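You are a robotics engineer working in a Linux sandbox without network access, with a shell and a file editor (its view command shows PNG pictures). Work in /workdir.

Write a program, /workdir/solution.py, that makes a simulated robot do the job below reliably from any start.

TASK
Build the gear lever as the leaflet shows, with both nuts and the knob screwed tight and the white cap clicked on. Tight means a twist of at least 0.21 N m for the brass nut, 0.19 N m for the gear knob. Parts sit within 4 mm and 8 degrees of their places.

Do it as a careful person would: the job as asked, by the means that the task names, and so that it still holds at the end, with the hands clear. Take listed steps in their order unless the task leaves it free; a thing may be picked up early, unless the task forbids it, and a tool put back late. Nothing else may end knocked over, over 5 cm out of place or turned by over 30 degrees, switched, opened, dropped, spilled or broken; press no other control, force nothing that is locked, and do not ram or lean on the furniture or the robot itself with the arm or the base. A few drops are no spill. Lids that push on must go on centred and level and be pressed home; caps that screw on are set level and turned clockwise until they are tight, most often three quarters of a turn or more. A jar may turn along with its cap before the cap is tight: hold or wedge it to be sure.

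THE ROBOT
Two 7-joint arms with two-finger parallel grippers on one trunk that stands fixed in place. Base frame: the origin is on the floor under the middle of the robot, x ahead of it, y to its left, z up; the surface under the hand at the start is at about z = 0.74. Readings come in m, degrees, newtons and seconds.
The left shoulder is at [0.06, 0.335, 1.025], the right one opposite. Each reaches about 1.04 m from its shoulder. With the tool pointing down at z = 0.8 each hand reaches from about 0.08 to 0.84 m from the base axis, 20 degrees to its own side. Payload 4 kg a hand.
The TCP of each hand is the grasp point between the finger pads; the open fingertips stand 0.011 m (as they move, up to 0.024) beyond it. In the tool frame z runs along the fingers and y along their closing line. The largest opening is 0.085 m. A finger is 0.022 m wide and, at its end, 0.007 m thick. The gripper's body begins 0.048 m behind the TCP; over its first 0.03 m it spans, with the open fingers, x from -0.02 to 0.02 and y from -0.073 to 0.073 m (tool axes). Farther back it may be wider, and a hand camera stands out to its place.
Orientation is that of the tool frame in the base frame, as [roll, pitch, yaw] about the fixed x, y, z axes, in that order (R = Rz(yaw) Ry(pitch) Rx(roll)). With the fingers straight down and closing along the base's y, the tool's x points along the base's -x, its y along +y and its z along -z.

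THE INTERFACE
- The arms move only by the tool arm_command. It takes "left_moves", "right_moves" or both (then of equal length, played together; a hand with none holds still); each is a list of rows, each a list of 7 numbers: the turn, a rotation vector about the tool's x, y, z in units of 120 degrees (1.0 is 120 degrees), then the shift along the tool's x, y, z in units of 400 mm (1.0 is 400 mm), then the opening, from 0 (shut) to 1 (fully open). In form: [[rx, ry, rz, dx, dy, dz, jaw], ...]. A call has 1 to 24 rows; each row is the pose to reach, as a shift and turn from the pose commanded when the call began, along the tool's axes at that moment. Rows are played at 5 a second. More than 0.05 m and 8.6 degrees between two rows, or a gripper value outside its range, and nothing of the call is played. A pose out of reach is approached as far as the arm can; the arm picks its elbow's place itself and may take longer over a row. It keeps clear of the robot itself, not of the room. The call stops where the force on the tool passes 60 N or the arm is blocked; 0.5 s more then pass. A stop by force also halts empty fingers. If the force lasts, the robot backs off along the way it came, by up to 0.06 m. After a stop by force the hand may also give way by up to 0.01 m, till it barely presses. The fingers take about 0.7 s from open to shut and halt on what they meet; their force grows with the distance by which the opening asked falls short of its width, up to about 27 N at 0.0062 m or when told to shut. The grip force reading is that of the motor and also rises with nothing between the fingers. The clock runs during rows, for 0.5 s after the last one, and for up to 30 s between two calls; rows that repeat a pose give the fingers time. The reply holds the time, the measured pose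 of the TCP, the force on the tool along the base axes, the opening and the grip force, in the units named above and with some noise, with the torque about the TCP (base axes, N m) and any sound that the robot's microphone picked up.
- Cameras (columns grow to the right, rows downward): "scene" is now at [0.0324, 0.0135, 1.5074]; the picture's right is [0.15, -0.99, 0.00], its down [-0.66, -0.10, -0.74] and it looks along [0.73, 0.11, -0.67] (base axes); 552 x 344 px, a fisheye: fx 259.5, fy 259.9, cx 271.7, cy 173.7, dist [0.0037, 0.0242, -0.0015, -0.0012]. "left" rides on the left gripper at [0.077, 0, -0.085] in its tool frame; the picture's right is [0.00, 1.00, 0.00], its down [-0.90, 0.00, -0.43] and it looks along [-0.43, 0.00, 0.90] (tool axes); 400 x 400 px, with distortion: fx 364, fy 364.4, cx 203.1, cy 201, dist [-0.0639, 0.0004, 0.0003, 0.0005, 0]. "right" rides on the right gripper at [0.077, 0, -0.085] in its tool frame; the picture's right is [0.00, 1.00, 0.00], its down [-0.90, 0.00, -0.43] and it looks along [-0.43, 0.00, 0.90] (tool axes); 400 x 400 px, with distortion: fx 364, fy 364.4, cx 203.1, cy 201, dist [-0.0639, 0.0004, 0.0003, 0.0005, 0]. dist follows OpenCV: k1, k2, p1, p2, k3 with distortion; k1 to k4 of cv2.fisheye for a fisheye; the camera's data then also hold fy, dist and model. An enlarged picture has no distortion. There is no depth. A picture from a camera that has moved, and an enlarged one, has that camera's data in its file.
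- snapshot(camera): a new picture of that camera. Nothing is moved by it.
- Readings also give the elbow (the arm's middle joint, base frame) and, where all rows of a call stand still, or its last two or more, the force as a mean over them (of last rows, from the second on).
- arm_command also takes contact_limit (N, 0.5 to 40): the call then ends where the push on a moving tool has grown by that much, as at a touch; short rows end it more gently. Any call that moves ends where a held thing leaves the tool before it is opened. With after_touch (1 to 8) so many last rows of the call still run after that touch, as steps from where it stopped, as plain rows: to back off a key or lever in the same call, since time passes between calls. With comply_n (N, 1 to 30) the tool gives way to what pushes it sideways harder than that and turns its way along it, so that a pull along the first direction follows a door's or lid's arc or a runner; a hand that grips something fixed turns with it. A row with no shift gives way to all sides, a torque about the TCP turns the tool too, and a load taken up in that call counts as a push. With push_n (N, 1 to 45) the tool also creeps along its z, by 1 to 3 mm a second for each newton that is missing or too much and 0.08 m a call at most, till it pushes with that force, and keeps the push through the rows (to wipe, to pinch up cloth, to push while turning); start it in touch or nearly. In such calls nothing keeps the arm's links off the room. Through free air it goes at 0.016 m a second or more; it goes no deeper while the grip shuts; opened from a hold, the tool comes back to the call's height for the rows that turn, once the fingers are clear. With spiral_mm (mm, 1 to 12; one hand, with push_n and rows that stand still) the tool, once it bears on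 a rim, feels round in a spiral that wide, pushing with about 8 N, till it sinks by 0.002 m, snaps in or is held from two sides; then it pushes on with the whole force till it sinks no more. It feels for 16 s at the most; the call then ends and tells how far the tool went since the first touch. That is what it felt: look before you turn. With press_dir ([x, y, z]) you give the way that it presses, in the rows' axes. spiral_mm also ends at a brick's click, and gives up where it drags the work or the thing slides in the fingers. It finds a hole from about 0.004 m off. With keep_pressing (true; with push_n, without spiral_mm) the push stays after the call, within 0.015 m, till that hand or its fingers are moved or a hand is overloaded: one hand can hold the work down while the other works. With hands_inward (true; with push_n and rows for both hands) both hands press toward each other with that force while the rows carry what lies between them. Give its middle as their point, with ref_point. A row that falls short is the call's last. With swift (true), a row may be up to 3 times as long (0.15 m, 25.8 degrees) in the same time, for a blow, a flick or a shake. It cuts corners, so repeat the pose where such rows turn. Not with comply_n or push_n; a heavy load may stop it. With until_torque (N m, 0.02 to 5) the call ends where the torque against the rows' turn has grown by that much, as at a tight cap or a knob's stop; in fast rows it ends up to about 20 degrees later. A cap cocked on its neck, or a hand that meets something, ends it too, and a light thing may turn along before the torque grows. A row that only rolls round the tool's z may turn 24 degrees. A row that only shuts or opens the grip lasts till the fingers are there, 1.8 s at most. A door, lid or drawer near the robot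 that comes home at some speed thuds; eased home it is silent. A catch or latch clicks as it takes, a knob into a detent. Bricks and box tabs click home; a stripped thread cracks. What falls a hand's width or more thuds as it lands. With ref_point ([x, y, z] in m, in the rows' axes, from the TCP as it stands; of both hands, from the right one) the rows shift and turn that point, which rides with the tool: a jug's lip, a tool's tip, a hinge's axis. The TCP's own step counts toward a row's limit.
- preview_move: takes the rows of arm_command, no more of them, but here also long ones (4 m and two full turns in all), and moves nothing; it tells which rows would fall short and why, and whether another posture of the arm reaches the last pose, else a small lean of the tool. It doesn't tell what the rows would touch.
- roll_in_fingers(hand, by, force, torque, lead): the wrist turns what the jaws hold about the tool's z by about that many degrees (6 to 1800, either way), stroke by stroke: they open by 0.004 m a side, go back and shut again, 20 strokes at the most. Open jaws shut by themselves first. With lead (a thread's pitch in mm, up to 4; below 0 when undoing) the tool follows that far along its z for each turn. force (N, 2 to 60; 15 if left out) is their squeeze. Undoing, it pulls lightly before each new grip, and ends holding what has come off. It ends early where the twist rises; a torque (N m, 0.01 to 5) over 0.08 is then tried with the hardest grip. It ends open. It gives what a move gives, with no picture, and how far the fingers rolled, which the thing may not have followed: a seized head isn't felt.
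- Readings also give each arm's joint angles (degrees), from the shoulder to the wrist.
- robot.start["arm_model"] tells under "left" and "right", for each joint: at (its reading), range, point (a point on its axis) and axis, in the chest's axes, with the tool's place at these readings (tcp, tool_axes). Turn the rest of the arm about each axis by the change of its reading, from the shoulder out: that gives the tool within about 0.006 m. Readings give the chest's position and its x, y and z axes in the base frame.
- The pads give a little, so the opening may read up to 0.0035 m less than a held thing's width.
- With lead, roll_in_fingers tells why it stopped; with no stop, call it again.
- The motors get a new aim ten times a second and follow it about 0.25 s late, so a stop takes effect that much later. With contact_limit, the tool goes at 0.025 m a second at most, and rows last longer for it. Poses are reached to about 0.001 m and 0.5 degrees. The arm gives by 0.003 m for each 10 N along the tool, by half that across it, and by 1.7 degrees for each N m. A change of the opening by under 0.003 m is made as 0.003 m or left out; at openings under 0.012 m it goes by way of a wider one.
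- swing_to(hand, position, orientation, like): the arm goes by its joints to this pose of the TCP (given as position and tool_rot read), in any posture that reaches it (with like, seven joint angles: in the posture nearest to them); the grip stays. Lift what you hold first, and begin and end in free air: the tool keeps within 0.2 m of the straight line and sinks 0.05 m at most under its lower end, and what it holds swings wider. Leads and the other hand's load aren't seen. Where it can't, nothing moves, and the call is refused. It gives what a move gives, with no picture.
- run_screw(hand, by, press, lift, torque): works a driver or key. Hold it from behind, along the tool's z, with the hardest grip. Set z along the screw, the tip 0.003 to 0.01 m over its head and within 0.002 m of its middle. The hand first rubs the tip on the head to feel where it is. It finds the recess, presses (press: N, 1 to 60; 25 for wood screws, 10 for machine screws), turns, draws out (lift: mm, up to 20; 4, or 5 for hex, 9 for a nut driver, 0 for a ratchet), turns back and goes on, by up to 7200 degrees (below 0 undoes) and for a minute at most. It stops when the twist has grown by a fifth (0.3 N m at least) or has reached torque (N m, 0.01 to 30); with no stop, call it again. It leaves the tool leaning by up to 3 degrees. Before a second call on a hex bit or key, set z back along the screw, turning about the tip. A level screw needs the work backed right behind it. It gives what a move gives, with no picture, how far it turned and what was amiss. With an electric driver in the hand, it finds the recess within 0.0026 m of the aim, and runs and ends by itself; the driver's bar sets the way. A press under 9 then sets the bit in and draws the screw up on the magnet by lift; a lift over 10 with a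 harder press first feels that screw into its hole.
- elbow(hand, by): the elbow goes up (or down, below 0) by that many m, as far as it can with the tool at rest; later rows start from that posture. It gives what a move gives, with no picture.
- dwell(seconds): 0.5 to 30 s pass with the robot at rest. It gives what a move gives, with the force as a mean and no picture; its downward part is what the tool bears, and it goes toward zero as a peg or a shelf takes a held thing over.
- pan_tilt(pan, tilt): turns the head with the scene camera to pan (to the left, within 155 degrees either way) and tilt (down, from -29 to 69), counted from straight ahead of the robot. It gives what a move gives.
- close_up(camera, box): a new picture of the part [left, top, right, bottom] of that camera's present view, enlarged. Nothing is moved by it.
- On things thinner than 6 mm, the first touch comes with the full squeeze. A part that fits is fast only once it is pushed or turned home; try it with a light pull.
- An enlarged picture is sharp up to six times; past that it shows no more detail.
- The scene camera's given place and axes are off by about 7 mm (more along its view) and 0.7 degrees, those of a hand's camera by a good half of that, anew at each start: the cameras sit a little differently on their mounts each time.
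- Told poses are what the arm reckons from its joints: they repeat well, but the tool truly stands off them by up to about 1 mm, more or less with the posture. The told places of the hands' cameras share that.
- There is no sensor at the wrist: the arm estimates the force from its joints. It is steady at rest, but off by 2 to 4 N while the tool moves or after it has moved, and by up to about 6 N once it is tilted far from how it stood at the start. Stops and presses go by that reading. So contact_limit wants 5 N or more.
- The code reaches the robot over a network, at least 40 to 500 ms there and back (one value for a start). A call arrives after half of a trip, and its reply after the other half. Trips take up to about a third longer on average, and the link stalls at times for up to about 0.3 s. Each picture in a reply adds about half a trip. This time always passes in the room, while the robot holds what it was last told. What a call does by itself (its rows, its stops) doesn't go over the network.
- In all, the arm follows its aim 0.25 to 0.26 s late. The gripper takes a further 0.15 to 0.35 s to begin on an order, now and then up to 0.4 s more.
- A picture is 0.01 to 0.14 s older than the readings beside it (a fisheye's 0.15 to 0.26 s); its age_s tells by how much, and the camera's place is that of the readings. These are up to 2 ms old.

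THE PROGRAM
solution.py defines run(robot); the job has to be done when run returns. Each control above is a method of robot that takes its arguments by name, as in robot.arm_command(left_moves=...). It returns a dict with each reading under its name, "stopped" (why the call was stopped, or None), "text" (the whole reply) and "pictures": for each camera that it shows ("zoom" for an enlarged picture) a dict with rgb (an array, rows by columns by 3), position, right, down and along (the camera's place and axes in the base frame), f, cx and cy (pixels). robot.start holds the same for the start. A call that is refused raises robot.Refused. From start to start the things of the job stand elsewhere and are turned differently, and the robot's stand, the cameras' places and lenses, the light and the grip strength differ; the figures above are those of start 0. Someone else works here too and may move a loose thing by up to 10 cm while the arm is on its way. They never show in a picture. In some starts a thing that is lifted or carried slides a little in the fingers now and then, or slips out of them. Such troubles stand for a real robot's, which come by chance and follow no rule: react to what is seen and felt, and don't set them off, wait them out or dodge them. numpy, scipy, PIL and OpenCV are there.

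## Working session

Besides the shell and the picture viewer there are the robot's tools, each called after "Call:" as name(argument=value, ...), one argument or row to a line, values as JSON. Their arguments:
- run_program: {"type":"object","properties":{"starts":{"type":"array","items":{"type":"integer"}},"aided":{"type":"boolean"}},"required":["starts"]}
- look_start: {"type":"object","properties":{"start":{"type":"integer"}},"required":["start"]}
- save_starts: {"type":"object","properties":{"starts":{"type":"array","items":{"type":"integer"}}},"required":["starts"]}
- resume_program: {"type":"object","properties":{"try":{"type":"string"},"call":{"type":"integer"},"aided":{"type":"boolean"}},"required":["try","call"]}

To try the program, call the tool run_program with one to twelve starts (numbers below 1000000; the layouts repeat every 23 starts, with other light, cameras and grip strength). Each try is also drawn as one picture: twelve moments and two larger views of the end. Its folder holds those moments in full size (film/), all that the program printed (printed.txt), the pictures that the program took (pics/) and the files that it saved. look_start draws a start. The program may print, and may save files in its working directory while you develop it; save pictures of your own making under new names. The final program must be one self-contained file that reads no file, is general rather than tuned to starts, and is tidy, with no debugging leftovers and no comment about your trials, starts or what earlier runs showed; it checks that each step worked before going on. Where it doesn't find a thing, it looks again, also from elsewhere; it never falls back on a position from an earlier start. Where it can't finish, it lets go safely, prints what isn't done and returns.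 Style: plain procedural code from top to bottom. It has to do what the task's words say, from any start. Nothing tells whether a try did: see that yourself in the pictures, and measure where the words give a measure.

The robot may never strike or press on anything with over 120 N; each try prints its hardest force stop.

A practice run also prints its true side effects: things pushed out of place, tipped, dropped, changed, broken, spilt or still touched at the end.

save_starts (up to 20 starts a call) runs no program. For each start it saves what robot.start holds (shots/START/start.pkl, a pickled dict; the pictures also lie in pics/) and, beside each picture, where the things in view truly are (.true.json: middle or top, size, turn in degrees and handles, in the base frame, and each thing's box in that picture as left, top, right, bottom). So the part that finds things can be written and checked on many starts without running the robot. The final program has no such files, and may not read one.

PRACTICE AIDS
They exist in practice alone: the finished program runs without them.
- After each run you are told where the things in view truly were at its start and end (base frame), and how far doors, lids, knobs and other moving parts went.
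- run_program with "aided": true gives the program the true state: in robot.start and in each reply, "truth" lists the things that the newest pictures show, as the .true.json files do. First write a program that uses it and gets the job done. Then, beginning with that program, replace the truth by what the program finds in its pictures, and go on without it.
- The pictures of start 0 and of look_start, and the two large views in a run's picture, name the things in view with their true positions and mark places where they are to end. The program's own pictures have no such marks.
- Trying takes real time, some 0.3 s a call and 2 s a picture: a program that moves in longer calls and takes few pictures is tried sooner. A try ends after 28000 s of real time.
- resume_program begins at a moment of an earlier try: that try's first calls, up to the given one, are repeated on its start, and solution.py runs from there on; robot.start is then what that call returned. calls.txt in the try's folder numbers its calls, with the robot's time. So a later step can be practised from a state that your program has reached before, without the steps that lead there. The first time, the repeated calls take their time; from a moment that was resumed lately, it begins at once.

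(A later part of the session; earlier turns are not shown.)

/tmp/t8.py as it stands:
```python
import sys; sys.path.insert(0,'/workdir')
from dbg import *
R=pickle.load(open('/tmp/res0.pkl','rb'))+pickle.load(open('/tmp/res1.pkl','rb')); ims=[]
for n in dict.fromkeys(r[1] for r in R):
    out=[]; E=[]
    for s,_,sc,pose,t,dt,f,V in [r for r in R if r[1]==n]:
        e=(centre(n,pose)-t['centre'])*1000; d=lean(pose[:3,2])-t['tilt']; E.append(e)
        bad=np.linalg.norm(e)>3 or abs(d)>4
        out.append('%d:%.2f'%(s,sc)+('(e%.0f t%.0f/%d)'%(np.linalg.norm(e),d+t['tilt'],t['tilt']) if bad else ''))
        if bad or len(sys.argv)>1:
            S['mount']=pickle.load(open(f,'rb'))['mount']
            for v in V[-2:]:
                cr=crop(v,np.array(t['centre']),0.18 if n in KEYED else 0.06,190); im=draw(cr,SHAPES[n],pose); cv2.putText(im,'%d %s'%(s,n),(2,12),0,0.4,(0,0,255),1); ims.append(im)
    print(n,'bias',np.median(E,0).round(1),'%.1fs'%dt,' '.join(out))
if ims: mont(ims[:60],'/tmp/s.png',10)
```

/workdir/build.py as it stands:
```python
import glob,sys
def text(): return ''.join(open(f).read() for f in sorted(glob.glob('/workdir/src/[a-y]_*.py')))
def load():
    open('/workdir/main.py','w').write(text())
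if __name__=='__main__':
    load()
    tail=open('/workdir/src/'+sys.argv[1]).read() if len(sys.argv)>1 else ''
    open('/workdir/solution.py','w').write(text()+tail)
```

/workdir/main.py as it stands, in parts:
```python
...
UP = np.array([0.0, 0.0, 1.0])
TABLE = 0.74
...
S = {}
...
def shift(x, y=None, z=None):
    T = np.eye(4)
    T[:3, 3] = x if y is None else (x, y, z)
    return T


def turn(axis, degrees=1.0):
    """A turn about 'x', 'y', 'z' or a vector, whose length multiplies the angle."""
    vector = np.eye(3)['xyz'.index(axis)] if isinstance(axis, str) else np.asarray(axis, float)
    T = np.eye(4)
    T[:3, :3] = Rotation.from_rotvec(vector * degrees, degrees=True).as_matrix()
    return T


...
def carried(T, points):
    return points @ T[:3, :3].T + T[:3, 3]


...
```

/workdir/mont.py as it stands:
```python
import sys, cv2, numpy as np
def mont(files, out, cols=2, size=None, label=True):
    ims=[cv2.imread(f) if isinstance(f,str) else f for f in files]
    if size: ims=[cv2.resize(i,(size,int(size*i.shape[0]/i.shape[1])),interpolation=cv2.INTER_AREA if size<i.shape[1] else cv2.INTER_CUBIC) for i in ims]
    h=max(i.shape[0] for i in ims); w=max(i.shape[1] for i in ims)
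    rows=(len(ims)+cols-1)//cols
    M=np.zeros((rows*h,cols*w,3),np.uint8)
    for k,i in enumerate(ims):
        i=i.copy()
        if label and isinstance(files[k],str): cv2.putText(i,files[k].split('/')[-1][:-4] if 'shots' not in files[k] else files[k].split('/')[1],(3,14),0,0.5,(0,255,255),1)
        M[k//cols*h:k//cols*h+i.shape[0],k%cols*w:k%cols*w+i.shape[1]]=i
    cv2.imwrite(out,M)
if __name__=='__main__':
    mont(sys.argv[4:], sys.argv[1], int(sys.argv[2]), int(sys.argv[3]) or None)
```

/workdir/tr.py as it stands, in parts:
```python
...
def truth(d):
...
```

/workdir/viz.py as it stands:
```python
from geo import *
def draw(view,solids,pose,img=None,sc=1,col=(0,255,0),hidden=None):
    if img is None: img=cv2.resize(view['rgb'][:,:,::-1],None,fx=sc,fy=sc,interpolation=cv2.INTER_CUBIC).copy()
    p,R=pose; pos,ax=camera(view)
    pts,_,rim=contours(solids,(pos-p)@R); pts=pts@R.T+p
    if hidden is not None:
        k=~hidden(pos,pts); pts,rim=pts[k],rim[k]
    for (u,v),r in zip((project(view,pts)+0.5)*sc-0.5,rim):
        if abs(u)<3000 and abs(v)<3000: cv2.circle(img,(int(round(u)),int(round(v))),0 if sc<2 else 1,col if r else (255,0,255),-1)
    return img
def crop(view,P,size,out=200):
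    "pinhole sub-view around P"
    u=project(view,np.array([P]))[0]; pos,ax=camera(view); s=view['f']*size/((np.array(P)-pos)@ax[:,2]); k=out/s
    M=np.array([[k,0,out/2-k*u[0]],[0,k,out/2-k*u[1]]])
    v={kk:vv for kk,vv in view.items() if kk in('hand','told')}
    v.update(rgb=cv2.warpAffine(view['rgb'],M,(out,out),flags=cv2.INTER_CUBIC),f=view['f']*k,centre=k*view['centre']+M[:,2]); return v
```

```bash
cd /workdir; cat dbg.py; cat tr.py; cat /tmp/go7.sh; cat /tmp/t7.py; ls runs; python3 tr.py 0
```

```text
import build; build.load()
import pickle,time,glob,sys
from main import *
import main
SHAPES.update(make_shapes())
from mont import mont
NAMES={'lever housing':'housing','gear lever':'lever','cream ball seat':'cream seat','blue ball seat':'blue seat','rubber cushion':'cushion','cover plate':'plate','cover spacer':'spacer','lever boot':'boot','reverse collar':'collar','collar spring':'spring','brass nut':'nut','gear knob':'knob','gate cap':'cap','first yellow parts board':'first board','second yellow parts board':'second board','wash basket':'tray','folded work t-shirt':'shirts','gear lever leaflet':'leaflet'}
def draw(view,solids,pose,img=None,sc=1,col=(0,255,0),others=()):
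    if img is None: img=cv2.resize(view['rgb'][:,:,::-1],None,fx=sc,fy=sc,interpolation=cv2.INTER_CUBIC).copy()
    pts,_,rim=seen_contours(view,solids,pose,1,others)
    for (u,v),r in zip((project(view,pts)+0.5)*sc-0.5,rim):
        cv2.circle(img,(int(round(u)),int(round(v))),0 if sc<2 else 1,col if r else (255,0,255),-1)
    return img
def crop(view,P,size,out=200):
    u=project(view,np.array(P)); d=carried(inverse(camera(view)),np.array(P))[2]; k=out/(view['f']*size/d)
    M=np.array([[k,0,out/2-k*u[0]],[0,k,out/2-k*u[1]]])
    v={kk:vv for kk,vv in view.items() if kk in('hand','told','grippers','distance')}
    v.update(rgb=cv2.warpAffine(view['rgb'],M,(out,out),flags=cv2.INTER_CUBIC),f=view['f']*k,centre=k*view['centre']+M[:,2]); return v
import json,sys,glob
def truth(d):
    out={}
    L=[]
    for f in sorted(glob.glob(d+'/pics/000_*.true.json')):
        j=json.load(open(f))
        j=j if isinstance(j,list) else j['things']
        for t in j:
            k=(t['name'],tuple(t['centre']))
            if k not in out: out[k]=t
    return list(out.values())
if __name__=='__main__':
    for s in sys.argv[1:]:
        print('start',s)
        for t in truth('shots/'+s): print('  %-28s'%t['name'],t['centre'],t.get('yaw'),t.get('tilt'),t['size'] if 'board' in t['name'] else '')
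cd /workdir; export OMP_NUM_THREADS=1 OPENBLAS_NUM_THREADS=1; python3 /tmp/t7.py 0 $1 & sleep 2; python3 /tmp/t7.py 1 $1; wait; python3 /tmp/t8.py $2
import sys; sys.path.insert(0,'/workdir')
from dbg import *
cv2.setNumThreads(1)
want=sys.argv[2].split(',') if sys.argv[2]!='all' else None
k=int(sys.argv[1]); rng=np.random.default_rng(k); res=[]
for f in sorted(glob.glob('/workdir/runs/01[68]_start*/data.pkl'))[k::2]:
    D=pickle.load(open(f,'rb')); S.update(mount=D['mount'],gains=D['gains'],fixtures=D['fixtures']); s=int(f.split('start')[1].split('/')[0])
    if s in(1,7): del S['fixtures']['shirts']
    for (n,p),V in D['close']:
        if want and n not in want: continue
        t=min(D['T'],key=lambda t:np.linalg.norm(centre(n,p)-t['centre'])); t0=time.time()
        sc,pose=refind((n,shift(*rng.normal(0,0.003,2),0)@shift(np.array(t['centre'])-middle_of(n))),V)
        res.append((s,n,sc,pose,t,time.time()-t0,f,[{k:v[k] for k in ('hand','rgb','f','centre','told','grippers','distance')} for v in V]))
        for v in V: [v.pop(q) for q in list(v) if q not in ('hand','rgb','f','centre','told','grippers','distance')]
pickle.dump(res,open(f'/tmp/res{k}.pkl','wb'))
001_start0
003_start0
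004_start5
005_start7
006_start0
006_start1
006_start10
006_start11
006_start2
006_start3
006_start4
006_start5
006_start6
006_start7
006_start8
006_start9
007_start5
008_start5
009_start5
010_start5
011_start5
012_start5
013_start5
014_start5
015_start5
016_start3
016_start9
017_start3
018_start0
018_start1
018_start10
018_start5
018_start7
018_start8
start 0
  lever housing                [0.644, -0.009, 0.792] -79.0 0 
  gear lever                   [0.592, 0.34, 0.762] 132.0 95 
  cream ball seat              [0.543, 0.189, 0.759] -84.0 0 
  blue ball seat               [0.535, 0.263, 0.759] -84.0 0 
  rubber cushion               [0.527, 0.338, 0.754] -84.0 0 
  cover plate                  [0.677, 0.21, 0.766] -97.0 0 
  cover spacer                 [0.63, 0.354, 0.768] 50.0 0 
  cover spacer                 [0.693, 0.368, 0.768] 169.0 0 
  lever boot                   [0.636, -0.151, 0.766] 83.0 0 
  reverse collar               [0.712, -0.314, 0.758] -172.0 0 
  collar spring                [0.573, -0.189, 0.759] 138.0 0 
  brass nut                    [0.537, -0.297, 0.757] -144.0 0 
  brass nut                    [0.633, -0.255, 0.757] 77.0 0 
  gear knob                    [0.779, -0.2, 0.761] -86.0 133 
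  gate cap                     [0.694, -0.262, 0.755] -62.0 0 
  second yellow parts board    [0.608, -0.255, 0.751] -90.0 0 [0.24, 0.23, 0.022]
```

```bash
cd /workdir; cat mot.py dev.py | head -330
```

```text
import numpy as np
from scipy.spatial.transform import Rotation

UP = np.array([0.0, 0.0, 1.0])
SIDE = {'left': 1.0, 'right': -1.0}
S = {}

def unit(v):
    return v / np.maximum(np.linalg.norm(v, axis=-1, keepdims=True), 1e-12)

def turn(axis, degrees):
    return Rotation.from_rotvec(np.asarray(axis, float) * np.radians(degrees)).as_matrix()

def tool_axes(yaw, tilt=0.0):
    """Fingers down, camera toward the azimuth yaw; a positive tilt lifts the camera."""
    return turn(UP, yaw) @ turn([0, 1, 0], -tilt) @ np.diag([1.0, -1.0, -1.0])

def swing_between(a, b):
    axis = np.cross(a, b)
    if np.linalg.norm(axis) < 1e-9:
        return np.eye(3) if a @ b > 0 else turn(unit(np.cross(a, [0.6, 0.48, 0.64])), 180)
    return turn(unit(axis), np.degrees(np.arctan2(np.linalg.norm(axis), a @ b)))

def call(name, **args):
    reply = getattr(S['robot'], name)(**args)
    if 'left_position' in reply:
        S['now'] = reply
    return reply

def tcp(hand):
    now = S['now']
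    return np.array(now[hand + '_position']), Rotation.from_euler('xyz', now[hand + '_tool_rot'], degrees=True).as_matrix()

def posture(hand, p, R):
    """Joint angles (degrees) of a comfortable posture for the pose, and its cost (inf if out of reach)."""
    upper, fore, wrist = 0.4207, 0.3143, 0.3095
    mirror = np.array([1.0, SIDE[hand], 1.0])
    x, z = R[:, 0] * mirror, R[:, 2] * mirror
    reach = p * mirror - wrist * z - np.array([0.06, 0.335, 1.025])
    d = np.linalg.norm(reach)
    if not 0.27 < d < upper + fore - 0.012:
        return None, np.inf
    along = reach / d
    above = unit(UP - along * along[2])
    swivel = np.radians(np.arange(-30.0, 76.0, 7.5))[:, None]
    foot = (upper ** 2 - fore ** 2 + d * d) / (2 * d)
    elbow = foot * along + np.sqrt(upper ** 2 - foot ** 2) * (np.cos(swivel) * above + np.sin(swivel) * np.cross(above, along))
    frame = np.tile(np.eye(3), (len(swivel), 1, 1))
    q = []
    for link in (elbow / upper, (reach - elbow) / fore, np.tile(z, (len(swivel), 1))):
        v = np.einsum('nij,ni->nj', frame, link)
        a, b = np.arctan2(v[:, 1], v[:, 0]), np.arccos(np.clip(v[:, 2], -1, 1))
        frame = frame @ Rotation.from_euler('ZY', np.c_[a, b]).as_matrix()
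        q += [a, b]
    v = np.einsum('nij,i->nj', frame, -x)
    q = np.degrees(np.stack(q + [np.arctan2(v[:, 1], v[:, 0])], 1)) * [-1, 1, 1, 1, 1, 1, 1]
    room = np.array([150, 120, 150, 140, 115, 112, 162]) - np.abs(q)
    cost = ((np.degrees(swivel[:, 0]) - 20) / 50) ** 2 + (np.maximum(0, 1 - room / 25) ** 2).sum(1) + np.maximum(0, 1 - q[:, 5] / 25) * 2
    cost[(room < 0).any(1)] = np.inf
    best = int(np.argmin(cost))
    return q[best], cost[best] + max(0.0, (d - 0.69) / 0.03) ** 2

def play(hand, poses, opening=None, **options):
    """Sends TCP poses as rows, in as many calls as it takes; returns the last reply."""
    if opening is not None:
        S['jaw'][hand] = float(np.clip(opening / 0.085, 0, 1))
    p0, R0 = tcp(hand)
    while poses:
        rows = []
        for p, R in poses[:24]:
            spin = Rotation.from_matrix(R0.T @ R).as_rotvec(degrees=True)
            if rows and np.linalg.norm(spin) > 150:
                break
            rows.append([*(spin / 120), *(R0.T @ (p - p0) / 0.4), S['jaw'][hand]])
        reply = call('arm_command', **{hand + '_moves': np.array(rows).tolist()}, **options)
        if reply['stopped']:
            break
        p0, R0 = poses[len(rows) - 1]
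        poses = poses[len(rows):]
    return reply

def line(start, end, step=0.04, roll=None):
    """Poses along a straight line; the tool's z swings the short way while the tool rolls about it."""
    (p0, R0), (p1, R1) = start, end
    swing = Rotation.from_matrix(swing_between(R0[:, 2], R1[:, 2])).as_rotvec(degrees=True)
    if roll is None:
        roll = roll_between(R0, R1)
    n = int(np.ceil(max(np.linalg.norm(p1 - p0) / step, np.hypot(np.linalg.norm(swing), roll) / 7.8, 1)))
    return [(p0 + (p1 - p0) * t, turn(swing, t) @ R0 @ turn(UP, roll * t)) for t in np.arange(1, n + 1) / n]

def roll_between(R0, R1):
    M = (swing_between(R0[:, 2], R1[:, 2]) @ R0).T @ R1
    return np.degrees(np.arctan2(M[1, 0], M[0, 0]))

def move(hand, p, R=None, step=0.04, opening=None, **options):
    """A straight move that rolls the wrist the way its last joint allows."""
    start = tcp(hand)
    R = start[1] if R is None else R
    roll = roll_between(start[1], R)
    q, cost = posture(hand, np.asarray(p, float), R)
    if np.isfinite(cost):
        wanted = SIDE[hand] * (q[6] - S['now'][hand + '_joint angles'][6])
        roll += 360 * np.round((wanted - roll) / 360)
    poses = line(start, (np.asarray(p, float), R), step, roll)
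    return play(hand, poses + poses[-1:], opening, **options)

def jaws(hand, opening):
    return play(hand, [tcp(hand)], opening)
import numpy as np, cv2, time
from scipy.spatial.transform import Rotation as Rot
S={}
def init(robot):
    S['robot']=robot; S['r']=robot.start; S['jaw']={'left':1.0,'right':1.0}
def pose(h):
    r=S['r']; return np.array(r[h+'_position']), Rot.from_euler('xyz',r[h+'_tool_rot'],degrees=True).as_matrix()
def call(name,**k):
    t=time.time(); r=getattr(S['robot'],name)(**k)
    if 'left_position' in r: S['r']=r
    print('CALL',name,'%.1fs'%(time.time()-t),list(r.get('pictures',{})),r.get('stopped'),flush=True)
    return r
def down(yaw,tilt=0):
    # yaw: azimuth of tool x (camera side); tilt>0: fingers point toward the camera side (camera above)
    return (Rot.from_euler('z',yaw,degrees=True)*Rot.from_euler('y',-tilt,degrees=True)*Rot.from_euler('x',180,degrees=True)).as_matrix()
def move(h,p,R=None,jaw=None,step=0.04,hold=1,**k):
    if jaw is not None: S['jaw'][h]=jaw
    while True:
        p0,R0=pose(h)
        R1=R0 if R is None else R
        rv=Rot.from_matrix(R0.T@R1).as_rotvec(degrees=True); d=R0.T@(np.array(p)-p0)
        n=max(1,int(np.ceil(max(np.linalg.norm(d)/step,np.linalg.norm(rv)/8))))
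        m=min(n,24-hold)
        rows=[list(rv*i/n/120)+list(d*i/n/0.4)+[S['jaw'][h]] for i in range(1,m+1)]
        rows+=[rows[-1]]*hold
        r=call('arm_command',**{h+'_moves':rows},**k)
        if m==n or r['stopped']: return r
def zoom(cam,pic,P,size):
    d=np.array(P)-pic['position']; z=d@pic['along']; x=d@pic['right']/z; y=d@pic['down']/z
    k=1-0.0639*(x*x+y*y)
    u=pic['cx']+pic['f']*x*k; v=pic['cy']+pic['f']*y*k; s=pic['f']*size/z/2
    return call('close_up',camera=cam,box=[int(max(0,u-s)),int(max(0,v-s)),int(min(400,u+s)),int(min(400,v+s))])
def campose(target,dist,R):
    along=R@np.array([-0.4305,0,0.9026]); c=np.array(target)-along*dist
    return c-R@np.array([0.077,0,-0.085])
def truths(r):
    T={}
    for t in r.get('truth',[]): T.setdefault(t['name'],[]).append(t)
    return T
def snap(h):
    r=call('snapshot',camera=h); return r['pictures'][h], truths(r)
def jaw(h,w,**k):
    S['jaw'][h]=min(1,w/0.085)
    return call('arm_command',**{h+'_moves':[[0,0,0,0,0,0,S['jaw'][h]]]},**k)
def eul(R): return [float(x) for x in Rot.from_matrix(R).as_euler('xyz',degrees=True)]
def swing(h,p,R,**k):
    return call('swing_to',hand=h,position=[float(x) for x in p],orientation=eul(R),**k)
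def st(h):
    r=S['r']; return '%s %s F%s w%.4f g%.1f q%s'%(r[h+'_position'],r[h+'_tool_rot'],r[h+'_contact_force'],r[h+'_width'],r[h+'_gripper_force'],r[h+'_joint angles'])
```

View /workdir/start0/pics/000_scene.png

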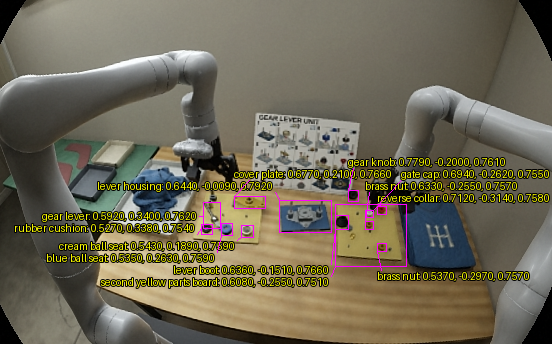

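```bash
cd /workdir; ls runs/007_start5 runs/012_start5 runs/014_start5 | head -40; cat dv.py; for r in 007 012 014; do echo == $r; cat runs/${r}_start5/solution.py 2>/dev/null | head -80; done
```

```text
runs/007_start5:
calls.txt
film
film.png
h_blueseat.png
h_creamseat.png
h_cushion.png
h_lever.png
h_spacer.png
pics
printed.txt
solution.py

runs/012_start5:
calls.txt
film
film.png
pics
printed.txt
solution.py

runs/014_start5:
calls.txt
film
film.png
pics
printed.txt
solution.py
import mot, time, pickle, numpy as np
from shapes import *
from viz import *
NAMES={'lever housing':'housing','gear lever':'lever','cream ball seat':'cream seat','blue ball seat':'blue seat','rubber cushion':'cushion','cover plate':'plate','cover spacer':'spacer','lever boot':'boot','reverse collar':'collar','collar spring':'spring','brass nut':'nut','gear knob':'knob','gate cap':'cap'}
SH=make_shapes()
def init(robot):
    S.update(robot=robot,now=robot.start,jaw={h:min(1.0,robot.start[h+'_width']/0.085) for h in SIDE},mount={h:np.zeros(6) for h in SIDE})
def truths(r):
    T={}
    for t in r.get('truth',[]): T.setdefault(NAMES.get(t['name'],t['name']),[]).append(t)
    return T
def snap(h):
    r=call('snapshot',camera=h); return r['pictures'][h], truths(r)
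def st(h):
    r=S['now']; return '%s %s F%s w%.4f g%.1f %s'%(r[h+'_position'],r[h+'_tool_rot'],r[h+'_contact_force'],r[h+'_width'],r[h+'_gripper_force'],r['stopped'] or '')
def look(h,P,size):
    p,R=tcp(h); c=p+R@[0.077,0,-0.085]; A=R@np.array([[0,1,0],[-0.9026,0,-0.4305],[-0.4305,0,0.9026]]).T
    x,y,z=(np.array(P)-c)@A; x/=z; y/=z
    k=1-0.0639*(x*x+y*y); s=min(200,364*size/z/2)
    u=np.clip(200+364*x*k,s,400-s); v=np.clip(200+364*y*k,s,400-s)
    r=call('close_up',camera=h,box=[int(u-s),int(v-s),int(u+s),int(v+s)]); S['truth']=truths(r)
    return make_view(r['pictures']['zoom'],h)
def campose(target,dist,R):
    along=R@np.array([-0.4305,0,0.9026]); c=np.array(target)-along*dist
    return c-R@np.array([0.077,0,-0.085])
def tip(w): return -0.0324+np.sqrt(0.05715**2-(w/2-0.0052)**2)
def calibrate(h,pose):
    c=pose[0]+[0,0,0.05]; sg=SIDE[h]; V=[]
    az=np.degrees(np.arctan2(c[1]-0.335*sg,c[0]-0.06))
    for roll,lean,dist in ((0,35,0.22),(-100*sg,20,0.27),(100*sg,20,0.27),(0,50,0.4)):
        R2=tool_axes(az,lean)@turn(UP,roll)
        move(h,campose(c,dist,R2),R2); V.append(look(h,c,0.19))
    pose,sc=fit(SH['housing'],pose,V,(10,10,0.02,0.01,0.01,5),reaches=(4,3,3,2,2,1.5,1,1,.6,.6,.4,.3,.3),mount=h)
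    print('cal',h,pose[0].round(4),round(sc,2),(S['mount'][h]*1000).round(1))
    return pose
def save(name,img): cv2.imwrite(name+'.png',img)
== 007
import sys
sys.path.insert(0,'/workdir')
from dv import *
def tr(name): return [(t['centre'],t['yaw'],t['tilt'],t['foot_top_z']) for t in S['truth'].get(name,[])]
def pick(h,name,p,yaw,w,tipz,toolyaw):
    R=tool_axes(toolyaw); g=np.array(p)+[0,0,tipz+tip(w)]
    move(h,[g[0],g[1],1.0],R,opening=w+0.02); move(h,g+[0,0,0.05],R)
    move(h,g,R,step=0.02); jaws(h,0); print(name,'grip',st(h))
    move(h,[g[0],g[1],1.08 if name=='lever' else 1.0],R,step=0.03)
    rel=(R.T@(np.array(p)-g),R.T@turn(UP,yaw))
    P,Q=tcp(h); pose=(P+Q@rel[0],Q@rel[1]); c=pose[0]+pose[1][:,2]*(0.02 if name=='lever' else 0.008)
    v=look(h,c,{'plate':0.15,'lever':0.06}.get(name,0.07))
    pose2,sc=fit(SH[name],pose,[v],(2,0.3,0.3,1,1,5),frame=Q)
    print(' inhand',(Q.T@(pose2[0]-pose[0])*1000).round(2),Rotation.from_matrix(pose2[1]@pose[1].T).as_rotvec(degrees=True).round(1),round(sc,2))
    save('h_'+name.replace(' ',''),draw(v,SH[name],pose2,sc=1))
    return (Q.T@(pose2[0]-P),Q.T@pose2[1]),rel
def run(robot):
    init(robot); T=truths(robot.start); h='left'
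    t=T['housing'][0]; H=calibrate(h,(np.array([*t['centre'][:2],0.74]),turn(UP,t['yaw'])))
    hy=np.degrees(np.arctan2(H[1][1,0],H[1][0,0])); print(t,hy)
    pickle.dump((H,S['mount'],T),open('/workdir/state.pkl','wb'))
    def foot(t): return [*t['centre'][:2],t['foot_top_z'][0]]
    def put(name,rel,target,toolyaw,above,down,w,**o):
        R=tool_axes(toolyaw); g=target-R@rel[0]
        move(h,[g[0],g[1],tcp(h)[0][2]],R); move(h,g+[0,0,above],R); print(' above',st(h))
        move(h,g+[0,0,down],R,step=0.005,contact_limit=8); print(' down %.1f'%((tcp(h)[0][2]-g[2])*1000),st(h))
        return g
    def leave(name,w):
        r=jaws(h,w+0.012); print(' open',r['text'][-200:] if 'sound' in r['text'].lower() else '')
        p,R=tcp(h); move(h,[p[0],p[1],1.0],R,step=0.03); v=look(h,H[0]+[0,0,0.08],0.2); print(' truth',tr(name))
    rel,_=pick(h,'cream seat',foot(T['cream seat'][0]),0,0.04,0.006,0)
    put('cream seat',rel,H[0]+[0,0,0.039],hy,0.012,-0.004,0.04); leave('cream seat',0.04)
    t=T['lever'][0]
    rel,rel0=pick(h,'lever',foot(t),t['yaw'],0.0116,0.122,t['yaw']+90)
    x=rel[1][:,0]; dy=np.degrees(np.arctan2(-x[1],x[0])); print('lever yaw in hand',dy)
    ty=hy-dy; ty=(ty+90)%180-90
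    g=put('lever',rel,H[0]+[0,0,0.0165],ty,0.045,-0.004,0.012)
    if tcp(h)[0][2]-g[2]>0.005:
        r=play(h,[tcp(h)]*2,push_n=10,spiral_mm=4); print(r['text'][:600])
    leave('lever',0.012)
    for name,w,z,tz,stop in (('blue seat',0.04,0.056,0.008,0.038),('cushion',0.038,0.073,0.002,0.028)):
        rel,_=pick(h,name,foot(T[name][0]),0,w,tz,0)
        put(name,rel,H[0]+[0,0,z],hy,0.175-z,stop,w); leave(name,w)
    for t,way in zip(T['spacer'],(-1,1)):
        rel,_=pick(h,'spacer',foot(t),0,0.016,0.02,60)
        put('spacer',rel,H[0]+H[1]@[0.054*way,0,0.046],hy+(0 if way<0 else 0),0.066,-0.003,0.016); leave('spacer',0.016)
== 012
import sys
sys.path.insert(0,'/workdir')
from dv import *
def tr(name): return [(t['centre'][2],t['yaw'],t['tilt']) for t in S['truth'].get(name,[]) if t['centre'][0]>0.66]
def run(robot):
    init(robot); H,S['mount'],T=pickle.load(open('/workdir/state2.pkl','rb')); h='left'; S['jaw'][h]=0
    hy=np.degrees(np.arctan2(H[1][1,0],H[1][0,0]))
    p,R=tcp(h); p=p.copy()
    def roll(by,step,dz=0,**o):
        n=int(np.ceil(abs(by)/step)); return call('arm_command',left_moves=[[0,0,by*t/120,0,0,dz*t/0.4,S['jaw'][h]] for t in np.arange(1,n+1)/n],**o)
    by=48; stops=0
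    for k in range(30):
        r=roll(by,16,until_torque=0.7 if stops<2 else 3); t1=r['left_torque'][2]; s=r['stopped']; f1=r['left_contact_force'][2]
        t2=call('dwell',seconds=0.5)['left_torque'][2]
        y=np.degrees(np.arctan2(*tcp(h)[1][1::-1,0]))-hy
        r2=jaws(h,0.036) if 0 else call('arm_command',left_moves=[[0,0,0,0,0,0,0.036/0.085]]); S['jaw'][h]=0.036/0.085; t3=r2['left_torque'][2]
        look(h,p-[0,0,0.02],0.07); print(k,'y%.0f'%y,t1,t2,t3,f1,r2['left_contact_force'][2],tr('nut'),(s or '')[:18],[l for l in r['text'].split('\n') if 'sound' in l or 'hear' in l])
        stops+=bool(s) or t2-t3<-0.3 or t2-t3>0.3
        if stops>4: break
        roll(y-48,20); move(h,p-[0,0,min(0.007,0.0003*k)],tool_axes(hy+48)); by=96; jaws(h,0)
== 014
import sys
sys.path.insert(0,'/workdir')
from dv import *
def tr(name): return [(t['centre'],t['yaw'],t['tilt'],t['foot_top_z']) for t in S['truth'].get(name,[])]
def foot(t): return [*t['centre'][:2],t['foot_top_z'][0]]
def pick(h,name,p,yaw,w,tipz,toolyaw,grip=0,lift=1.0,fitit=True):
    R=tool_axes(toolyaw); g=np.array(p)+[0,0,tipz+tip(w)]
    move(h,[g[0],g[1],0.98],R,opening=w+0.02); move(h,g+[0,0,0.05],R)
    move(h,g,R,step=0.02); jaws(h,grip); print(name,'grip',st(h)); P,Q=tcp(h)
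    rel=(Q.T@(np.array(p)-P),Q.T@turn(UP,yaw))
    move(h,[g[0],g[1],lift],R,step=0.03)
    if not fitit: return rel
    P,Q=tcp(h); pose=(P+Q@rel[0],Q@rel[1]); c=pose[0]+pose[1][:,2]*0.012
    v=look(h,c,0.08)
    pose2,sc=fit(SH[name],pose,[v],(2,0.3,0.3,1,1,5),frame=Q)
    print(' inhand',(Q.T@(pose2[0]-pose[0])*1000).round(2),Rotation.from_matrix(pose2[1]@pose[1].T).as_rotvec(degrees=True).round(1),round(sc,2))
    save('h_'+name.replace(' ',''),draw(v,SH[name],pose2,sc=1))
    return (Q.T@(pose2[0]-P)+[0.0008,0,0],Q.T@pose2[1])
def run(robot):
    init(robot); H,S['mount'],T=pickle.load(open('/workdir/state2.pkl','rb')); h='left'
    hy=np.degrees(np.arctan2(H[1][1,0],H[1][0,0]))
    def put(name,rel,target,toolyaw,above,down,w,**o):
        R=tool_axes(toolyaw); g=target-R@rel[0]
        move(h,[g[0],g[1],tcp(h)[0][2]],R); move(h,g+[0,0,above],R); print(' above',st(h))
        move(h,g+[0,0,down],R,step=0.005,contact_limit=10); print(' down %.1f'%((tcp(h)[0][2]-g[2])*1000),st(h)[:110])
        return g
    def leave(name,w):
        r=jaws(h,w+0.012)
        p,R=tcp(h); move(h,[p[0],p[1],1.02],R,step=0.03); v=look(h,H[0]+[0,0,0.1],0.2); print(' truth',tr(name))
    def rest(hh): move(hh,[0.5,0.36*SIDE[hh],1.02],tool_axes(0))
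    def bring(name,t,w,tipz,grip=0):
        rest('left'); rel=pick('right',name,foot(t),0,w,tipz,0,grip=grip,lift=0.9,fitit=False); R=tool_axes(0); p=np.array([0.5,-0.02,0.74]); g=p-R@rel[0]
        move('right',g+[0,0,0.1],R); move('right',g+[0,0,0.001],R,step=0.02); jaws('right',w+0.015); move('right',g+[0,0,0.15],R); rest('right'); return p
    S['jaw'][h]=0; g,R=tcp(h); o=0.051/0.085; t0=S['now']['time_s']
    def roll(by,step,jaw,**o):
        n=int(np.ceil(abs(by)/step)); return call('arm_command',left_moves=[[0,0,by*t/120,0,0,0,jaw] for t in np.arange(1,n+1)/n],**o)
    slips=0
    for k in range(22):
        r=roll(200,20,0); t1=r['left_torque'][2]; f1=r['left_contact_force']
        r2=call('arm_command',left_moves=[[0,0,0,0,0,0,o]]); S['jaw'][h]=o
        look(h,H[0]+[0,0,0.18],0.08); t=S['truth']['knob'][0]
        print(k,round(r['time_s']-t0),t1,r2['left_torque'][2],f1,r2['left_contact_force'][2],t['foot_top_z'],t['yaw'],t['tilt'],r['stopped'])
        if k and abs((t['yaw']-last+180)%360-180)<30: slips+=1
        last=t['yaw']
        if slips>2: break
        roll(-200,24,o); move(h,g+[0,0,t['foot_top_z'][0]-0.904],R); jaws(h,0)
    leave('knob',0.043)
    p=bring('cap',T['cap'][0],0.03,0.003) if T['cap'][0]['tilt']==0 else None
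    print(T['cap'])
```

```bash
cd /workdir; for k in 1 2 3 4 5 6 7 8 9 10 11; do python3 tr.py $k | awk '$NF!=0 || /start/' | grep -v board; done; tail -30 runs/014_start5/printed.txt | cut -c1-250
```

```text
start 1
  gear lever                   [0.698, 0.217, 0.761] 125.0 97 
  cream ball seat              [0.575, 0.017, 0.756] 20.0 25 
  cover plate                  [0.777, 0.159, 0.756] 97.0 16 
  gear knob                    [0.854, -0.471, 0.76] 3.0 149 
  blue work t-shirt            [0.704, 0.457, 0.788] None None 
start 2
  gear lever                   [0.732, 0.174, 0.762] 158.0 95 
  cover plate                  [0.663, 0.278, 0.763] 169.0 6 
  lever boot                   [0.83, -0.367, 0.764] 47.0 25 
start 3
  cover plate                  [0.745, 0.271, 0.765] -4.0 15 
  brass nut                    [0.606, -0.12, 0.754] 0.0 90 
  brass nut                    [0.782, -0.222, 0.752] -29.0 42 
  gear knob                    [0.761, -0.099, 0.76] -85.0 66 
start 4
  gear lever                   [0.664, 0.339, 0.761] 105.0 96 
  cover plate                  [0.722, 0.13, 0.76] 84.0 10 
start 5
start 6
  gear lever                   [0.535, 0.375, 0.761] -114.0 97 
  cover plate                  [0.719, 0.292, 0.763] 78.0 23 
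start 7
  gear lever                   [0.757, 0.282, 0.752] 31.0 95 
start 8
  gear lever                   [0.697, 0.275, 0.764] 172.0 92 
  cover plate                  [0.708, 0.174, 0.762] 179.0 10 
  cover spacer                 [0.637, 0.425, 0.748] 177.0 90 
  brass nut                    [0.678, -0.125, 0.752] 93.0 41 
start 9
  gear lever                   [0.679, 0.096, 0.756] -7.0 90 
  cover spacer                 [0.802, 0.085, 0.748] 91.0 90 
  cover spacer                 [0.615, 0.048, 0.748] -179.0 90 
  lever boot                   [0.639, -0.222, 0.763] -160.0 18 
start 10
  gear lever                   [0.606, 0.209, 0.762] 29.0 95 
  blue ball seat               [0.727, 0.325, 0.756] -95.0 26 
  gear knob                    [0.801, -0.2, 0.76] 112.0 150 
start 11
  gear lever                   [0.588, 0.399, 0.762] 92.0 95 
  cream ball seat              [0.535, 0.178, 0.755] 156.0 23 
  cover plate                  [0.694, 0.192, 0.761] -48.0 10 
  lever boot                   [0.677, -0.122, 0.763] -79.0 19 
  gear knob                    [0.795, -0.248, 0.76] 12.0 180 
0 4 -0.08 -0.13 [-1.1, 0.8, -4.6] -2.9 [0.903, 0.943] -62.0 0 None
1 16 0.1 0.06 [-0.9, 2.3, -2.7] 0.3 [0.902, 0.942] 98.0 1 None
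2 29 0.06 0.04 [-4.0, -0.5, 0.9] -1.3 [0.901, 0.941] -102.0 0 None
3 40 0.01 -0.04 [-0.3, -0.1, -0.2] -0.2 [0.9, 0.941] 58.0 0 None
4 52 0.06 0.04 [-0.8, 0.5, -0.4] -0.3 [0.899, 0.94] -142.0 0 None
5 64 0.09 0.12 [-2.2, 0.8, 0.3] -1.2 [0.899, 0.939] 19.0 0 None
6 75 0.12 0.12 [0.5, 2.0, -0.5] -0.4 [0.898, 0.938] 179.0 1 None
7 86 0.06 -0.08 [-1.6, -1.1, -1.0] -1.5 [0.897, 0.937] -21.0 0 None
8 98 0.06 0.08 [-2.2, 0.9, 0.1] 0.5 [0.896, 0.936] 139.0 0 None
9 110 0.1 0.07 [1.9, 1.0, -2.0] -0.5 [0.895, 0.935] -60.0 0 None
10 123 0.92 0.0 [-0.9, 1.4, -1.0] -1.2 [0.895, 0.935] 135.0 0 None
11 134 0.84 0.13 [-1.7, 0.2, -1.3] -1.4 [0.895, 0.935] 135.0 0 None
12 146 0.78 -0.01 [0.4, 0.1, -1.2] -1.6 [0.895, 0.935] 134.0 0 None
13 157 0.95 0.05 [-1.3, -1.6, -1.9] -2.0 [0.895, 0.935] 133.0 0 None
 truth [([0.634, 0.072, 0.915], 133.0, 0, [0.895, 0.935])]
[{'name': 'gate cap', 'centre': [0.769, -0.248, 0.753], 'size': [0.03, 0.03, 0.011], 'yaw': -82.0, 'tilt': 37, 'foot_top_z': [0.738, 0.769]}]
```

```bash
cd /workdir; cut -c1-260 runs/007_start5/printed.txt | sed -n 1,24p; cat > /tmp/r.py <<'E'
import sys; sys.path.insert(0,'/workdir')
from dbg import *
from tr import truth
S['fixtures']={}
for k in range(12):
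    t=[t for t in truth(f'/workdir/shots/{k}') if t['name']=='lever housing'][0]
    H=shift(*t['centre'][:2],TABLE)@turn('z',t['yaw'])
    out=[]
    for nm,p in (('knob',(0,0,0.215)),('cap',(0,0,0.235)),('n1',(-.054,0,0.14)),('n2',(.054,0,0.14))):
        w=carried(H,np.array(p))+UP*0.3095
        out.append('%s %.3f %.3f'%(nm,*[np.linalg.norm(w-[0.06,0.335*s,1.025]) for s in(1,-1)]))
    print(k,t['centre'][:2],t['yaw'],' | '.join(out))
E
python3 /tmp/r.py; python3 - <<'E'
import pickle
d=pickle.load(open('/workdir/shots/0/start.pkl','rb'))
for j in d['arm_model']['left']['joints'] if 'joints' in d['arm_model']['left'] else d['arm_model']['left'].items(): print(j)
E
```

```text
cal left [0.6341 0.0719 0.74  ] 0.63 [-2.1  1.1 14.4 -1.6  0.1 -4.3]
{'name': 'lever housing', 'centre': [0.634, 0.072, 0.792], 'size': [0.18, 0.12, 0.104], 'yaw': -24.0, 'tilt': 0, 'foot_top_z': [0.74, 0.844]} -23.95354846031044
cream seat grip [0.5663, 0.2677, 0.7795] [180.0, 0.0, 0.2] F[0.9, 1.3, 0.0] w0.0401 g35.8 
 inhand [-0.46  0.08 -0.32] [-0.1  0.2  0. ] 0.51
 above [0.6344, 0.0719, 0.8199] [179.9, 0.0, -24.0] F[-0.1, -0.8, -0.9] w0.0401 g35.3 
 down -0.1 [0.635, 0.0719, 0.8074] [180.0, 0.0, -24.0] F[-1.1, 0.1, 3.4] w0.0401 g35.5 
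 open 
 truth [([0.635, 0.072, 0.787], -117.0, 0, [0.778, 0.795])]
lever grip [0.7187, 0.4144, 0.8966] [-180.0, 0.0, -2.7] F[-1.0, 0.2, -0.4] w0.0116 g35.7 
 inhand [-0.2   0.19 -0.05] [0.4 0.1 0.7] 0.64
lever yaw in hand -89.30834773683272
 above [0.6338, 0.0722, 0.9485] [-179.7, 0.0, 65.4] F[1.2, 0.5, -2.2] w0.0116 g35.5 
 down -0.2 [0.6345, 0.0723, 0.903] [-179.9, 0.0, 65.4] F[-0.4, 0.6, 4.4] w0.0116 g35.9 
 open 
 truth [([0.634, 0.072, 0.832], -25.0, 0, [0.756, 0.908])]
blue seat grip [0.6383, 0.4419, 0.7812] [-180.0, 0.0, 0.1] F[-0.4, 0.9, 0.6] w0.0401 g35.5 
 inhand [-0.31  0.19 -0.44] [ 0.2  0.3 -0. ] 0.67
 above [0.6352, 0.073, 0.9459] [-179.6, -0.1, -23.7] F[-0.5, -0.5, 0.9] w0.0401 g35.9 
 down 37.5 [0.6341, 0.0714, 0.8639] [-179.7, 0.0, -24.2] F[0.4, -0.3, 1.7] w0.0401 g35.4 
 open 
 truth [([0.634, 0.072, 0.804], -99.0, 0, [0.795, 0.812])]
cushion grip [0.5737, 0.4172, 0.7752] [-180.0, -0.4, 0.0] F[-0.3, -0.5, -0.6] w0.0364 g35.0 
 inhand [-1.56  0.47 -0.16] [0.  1.2 0. ] 0.48
 above [0.6356, 0.0721, 0.9402] [-179.8, -0.3, -23.7] F[0.8, 0.8, -0.4] w0.0364 g35.2 
0 [0.644, -0.009] -79.0 knob 0.719 0.710 | cap 0.726 0.717 | n1 0.664 0.707 | n2 0.733 0.674
1 [0.691, -0.127] -31.0 knob 0.818 0.706 | cap 0.824 0.713 | n1 0.747 0.652 | n2 0.852 0.720
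2 [0.678, -0.061] 175.0 knob 0.772 0.717 | cap 0.779 0.724 | n1 0.799 0.742 | n2 0.706 0.650
3 [0.645, 0.041] -159.0 knob 0.697 0.736 | cap 0.704 0.742 | n1 0.712 0.766 | n2 0.641 0.663
4 [0.629, -0.05] 151.0 knob 0.728 0.680 | cap 0.734 0.687 | n1 0.759 0.688 | n2 0.654 0.629
5 [0.634, 0.072] -24.0 knob 0.675 0.743 | cap 0.683 0.750 | n1 0.600 0.697 | n2 0.705 0.751
6 [0.599, 0.049] -12.0 knob 0.655 0.704 | cap 0.663 0.711 | n1 0.582 0.648 | n2 0.682 0.719
7 [0.602, -0.124] 103.0 knob 0.750 0.629 | cap 0.756 0.637 | n1 0.772 0.599 | n2 0.688 0.614
8 [0.644, 0.043] -17.0 knob 0.695 0.736 | cap 0.703 0.742 | n1 0.622 0.682 | n2 0.725 0.750
9 [0.642, -0.086] -90.0 knob 0.757 0.677 | cap 0.764 0.684 | n1 0.707 0.676 | n2 0.769 0.635
10 [0.609, -0.025] -168.0 knob 0.699 0.674 | cap 0.706 0.682 | n1 0.715 0.702 | n2 0.641 0.602
11 [0.606, 0.023] -12.0 knob 0.673 0.695 | cap 0.680 0.703 | n1 0.601 0.638 | n2 0.700 0.711
('at', [-4.57, 18.79, -21.59, 84.9, 6.98, 77.61, 162.52])
('range', [[-175.0, 175.0], [-126.0, 126.0], [-175.0, 175.0], [2.0, 145.0], [-175.0, 175.0], [-117.0, 117.0], [-175.0, 175.0]])
('point', [[0.06, 0.33, -0.1284], [0.0596, 0.3354, 0.0], [0.1266, 0.3471, 0.1992], [0.1924, 0.3464, 0.3991], [0.3849, 0.2792, 0.3552], [0.4836, 0.248, 0.3325], [0.4836, 0.2479, 0.1651]])
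('axis', [[0.0, 0.0, -1.0], [-0.0797, 0.9968, 0.0], [0.3211, 0.0257, 0.9467], [0.2732, 0.9546, -0.1186], [0.9318, -0.2932, -0.2141], [0.3002, 0.9539, 0.0002], [0.0004, 0.0001, -1.0]])
('slides', [False, False, False, False, False, False, False])
('tcp', [0.4836, 0.2479, 0.023])
('tool_axes', [[-1.0, -0.0002, -0.0004], [-0.0002, 1.0, 0.0001], [0.0004, 0.0001, -1.0]])
```

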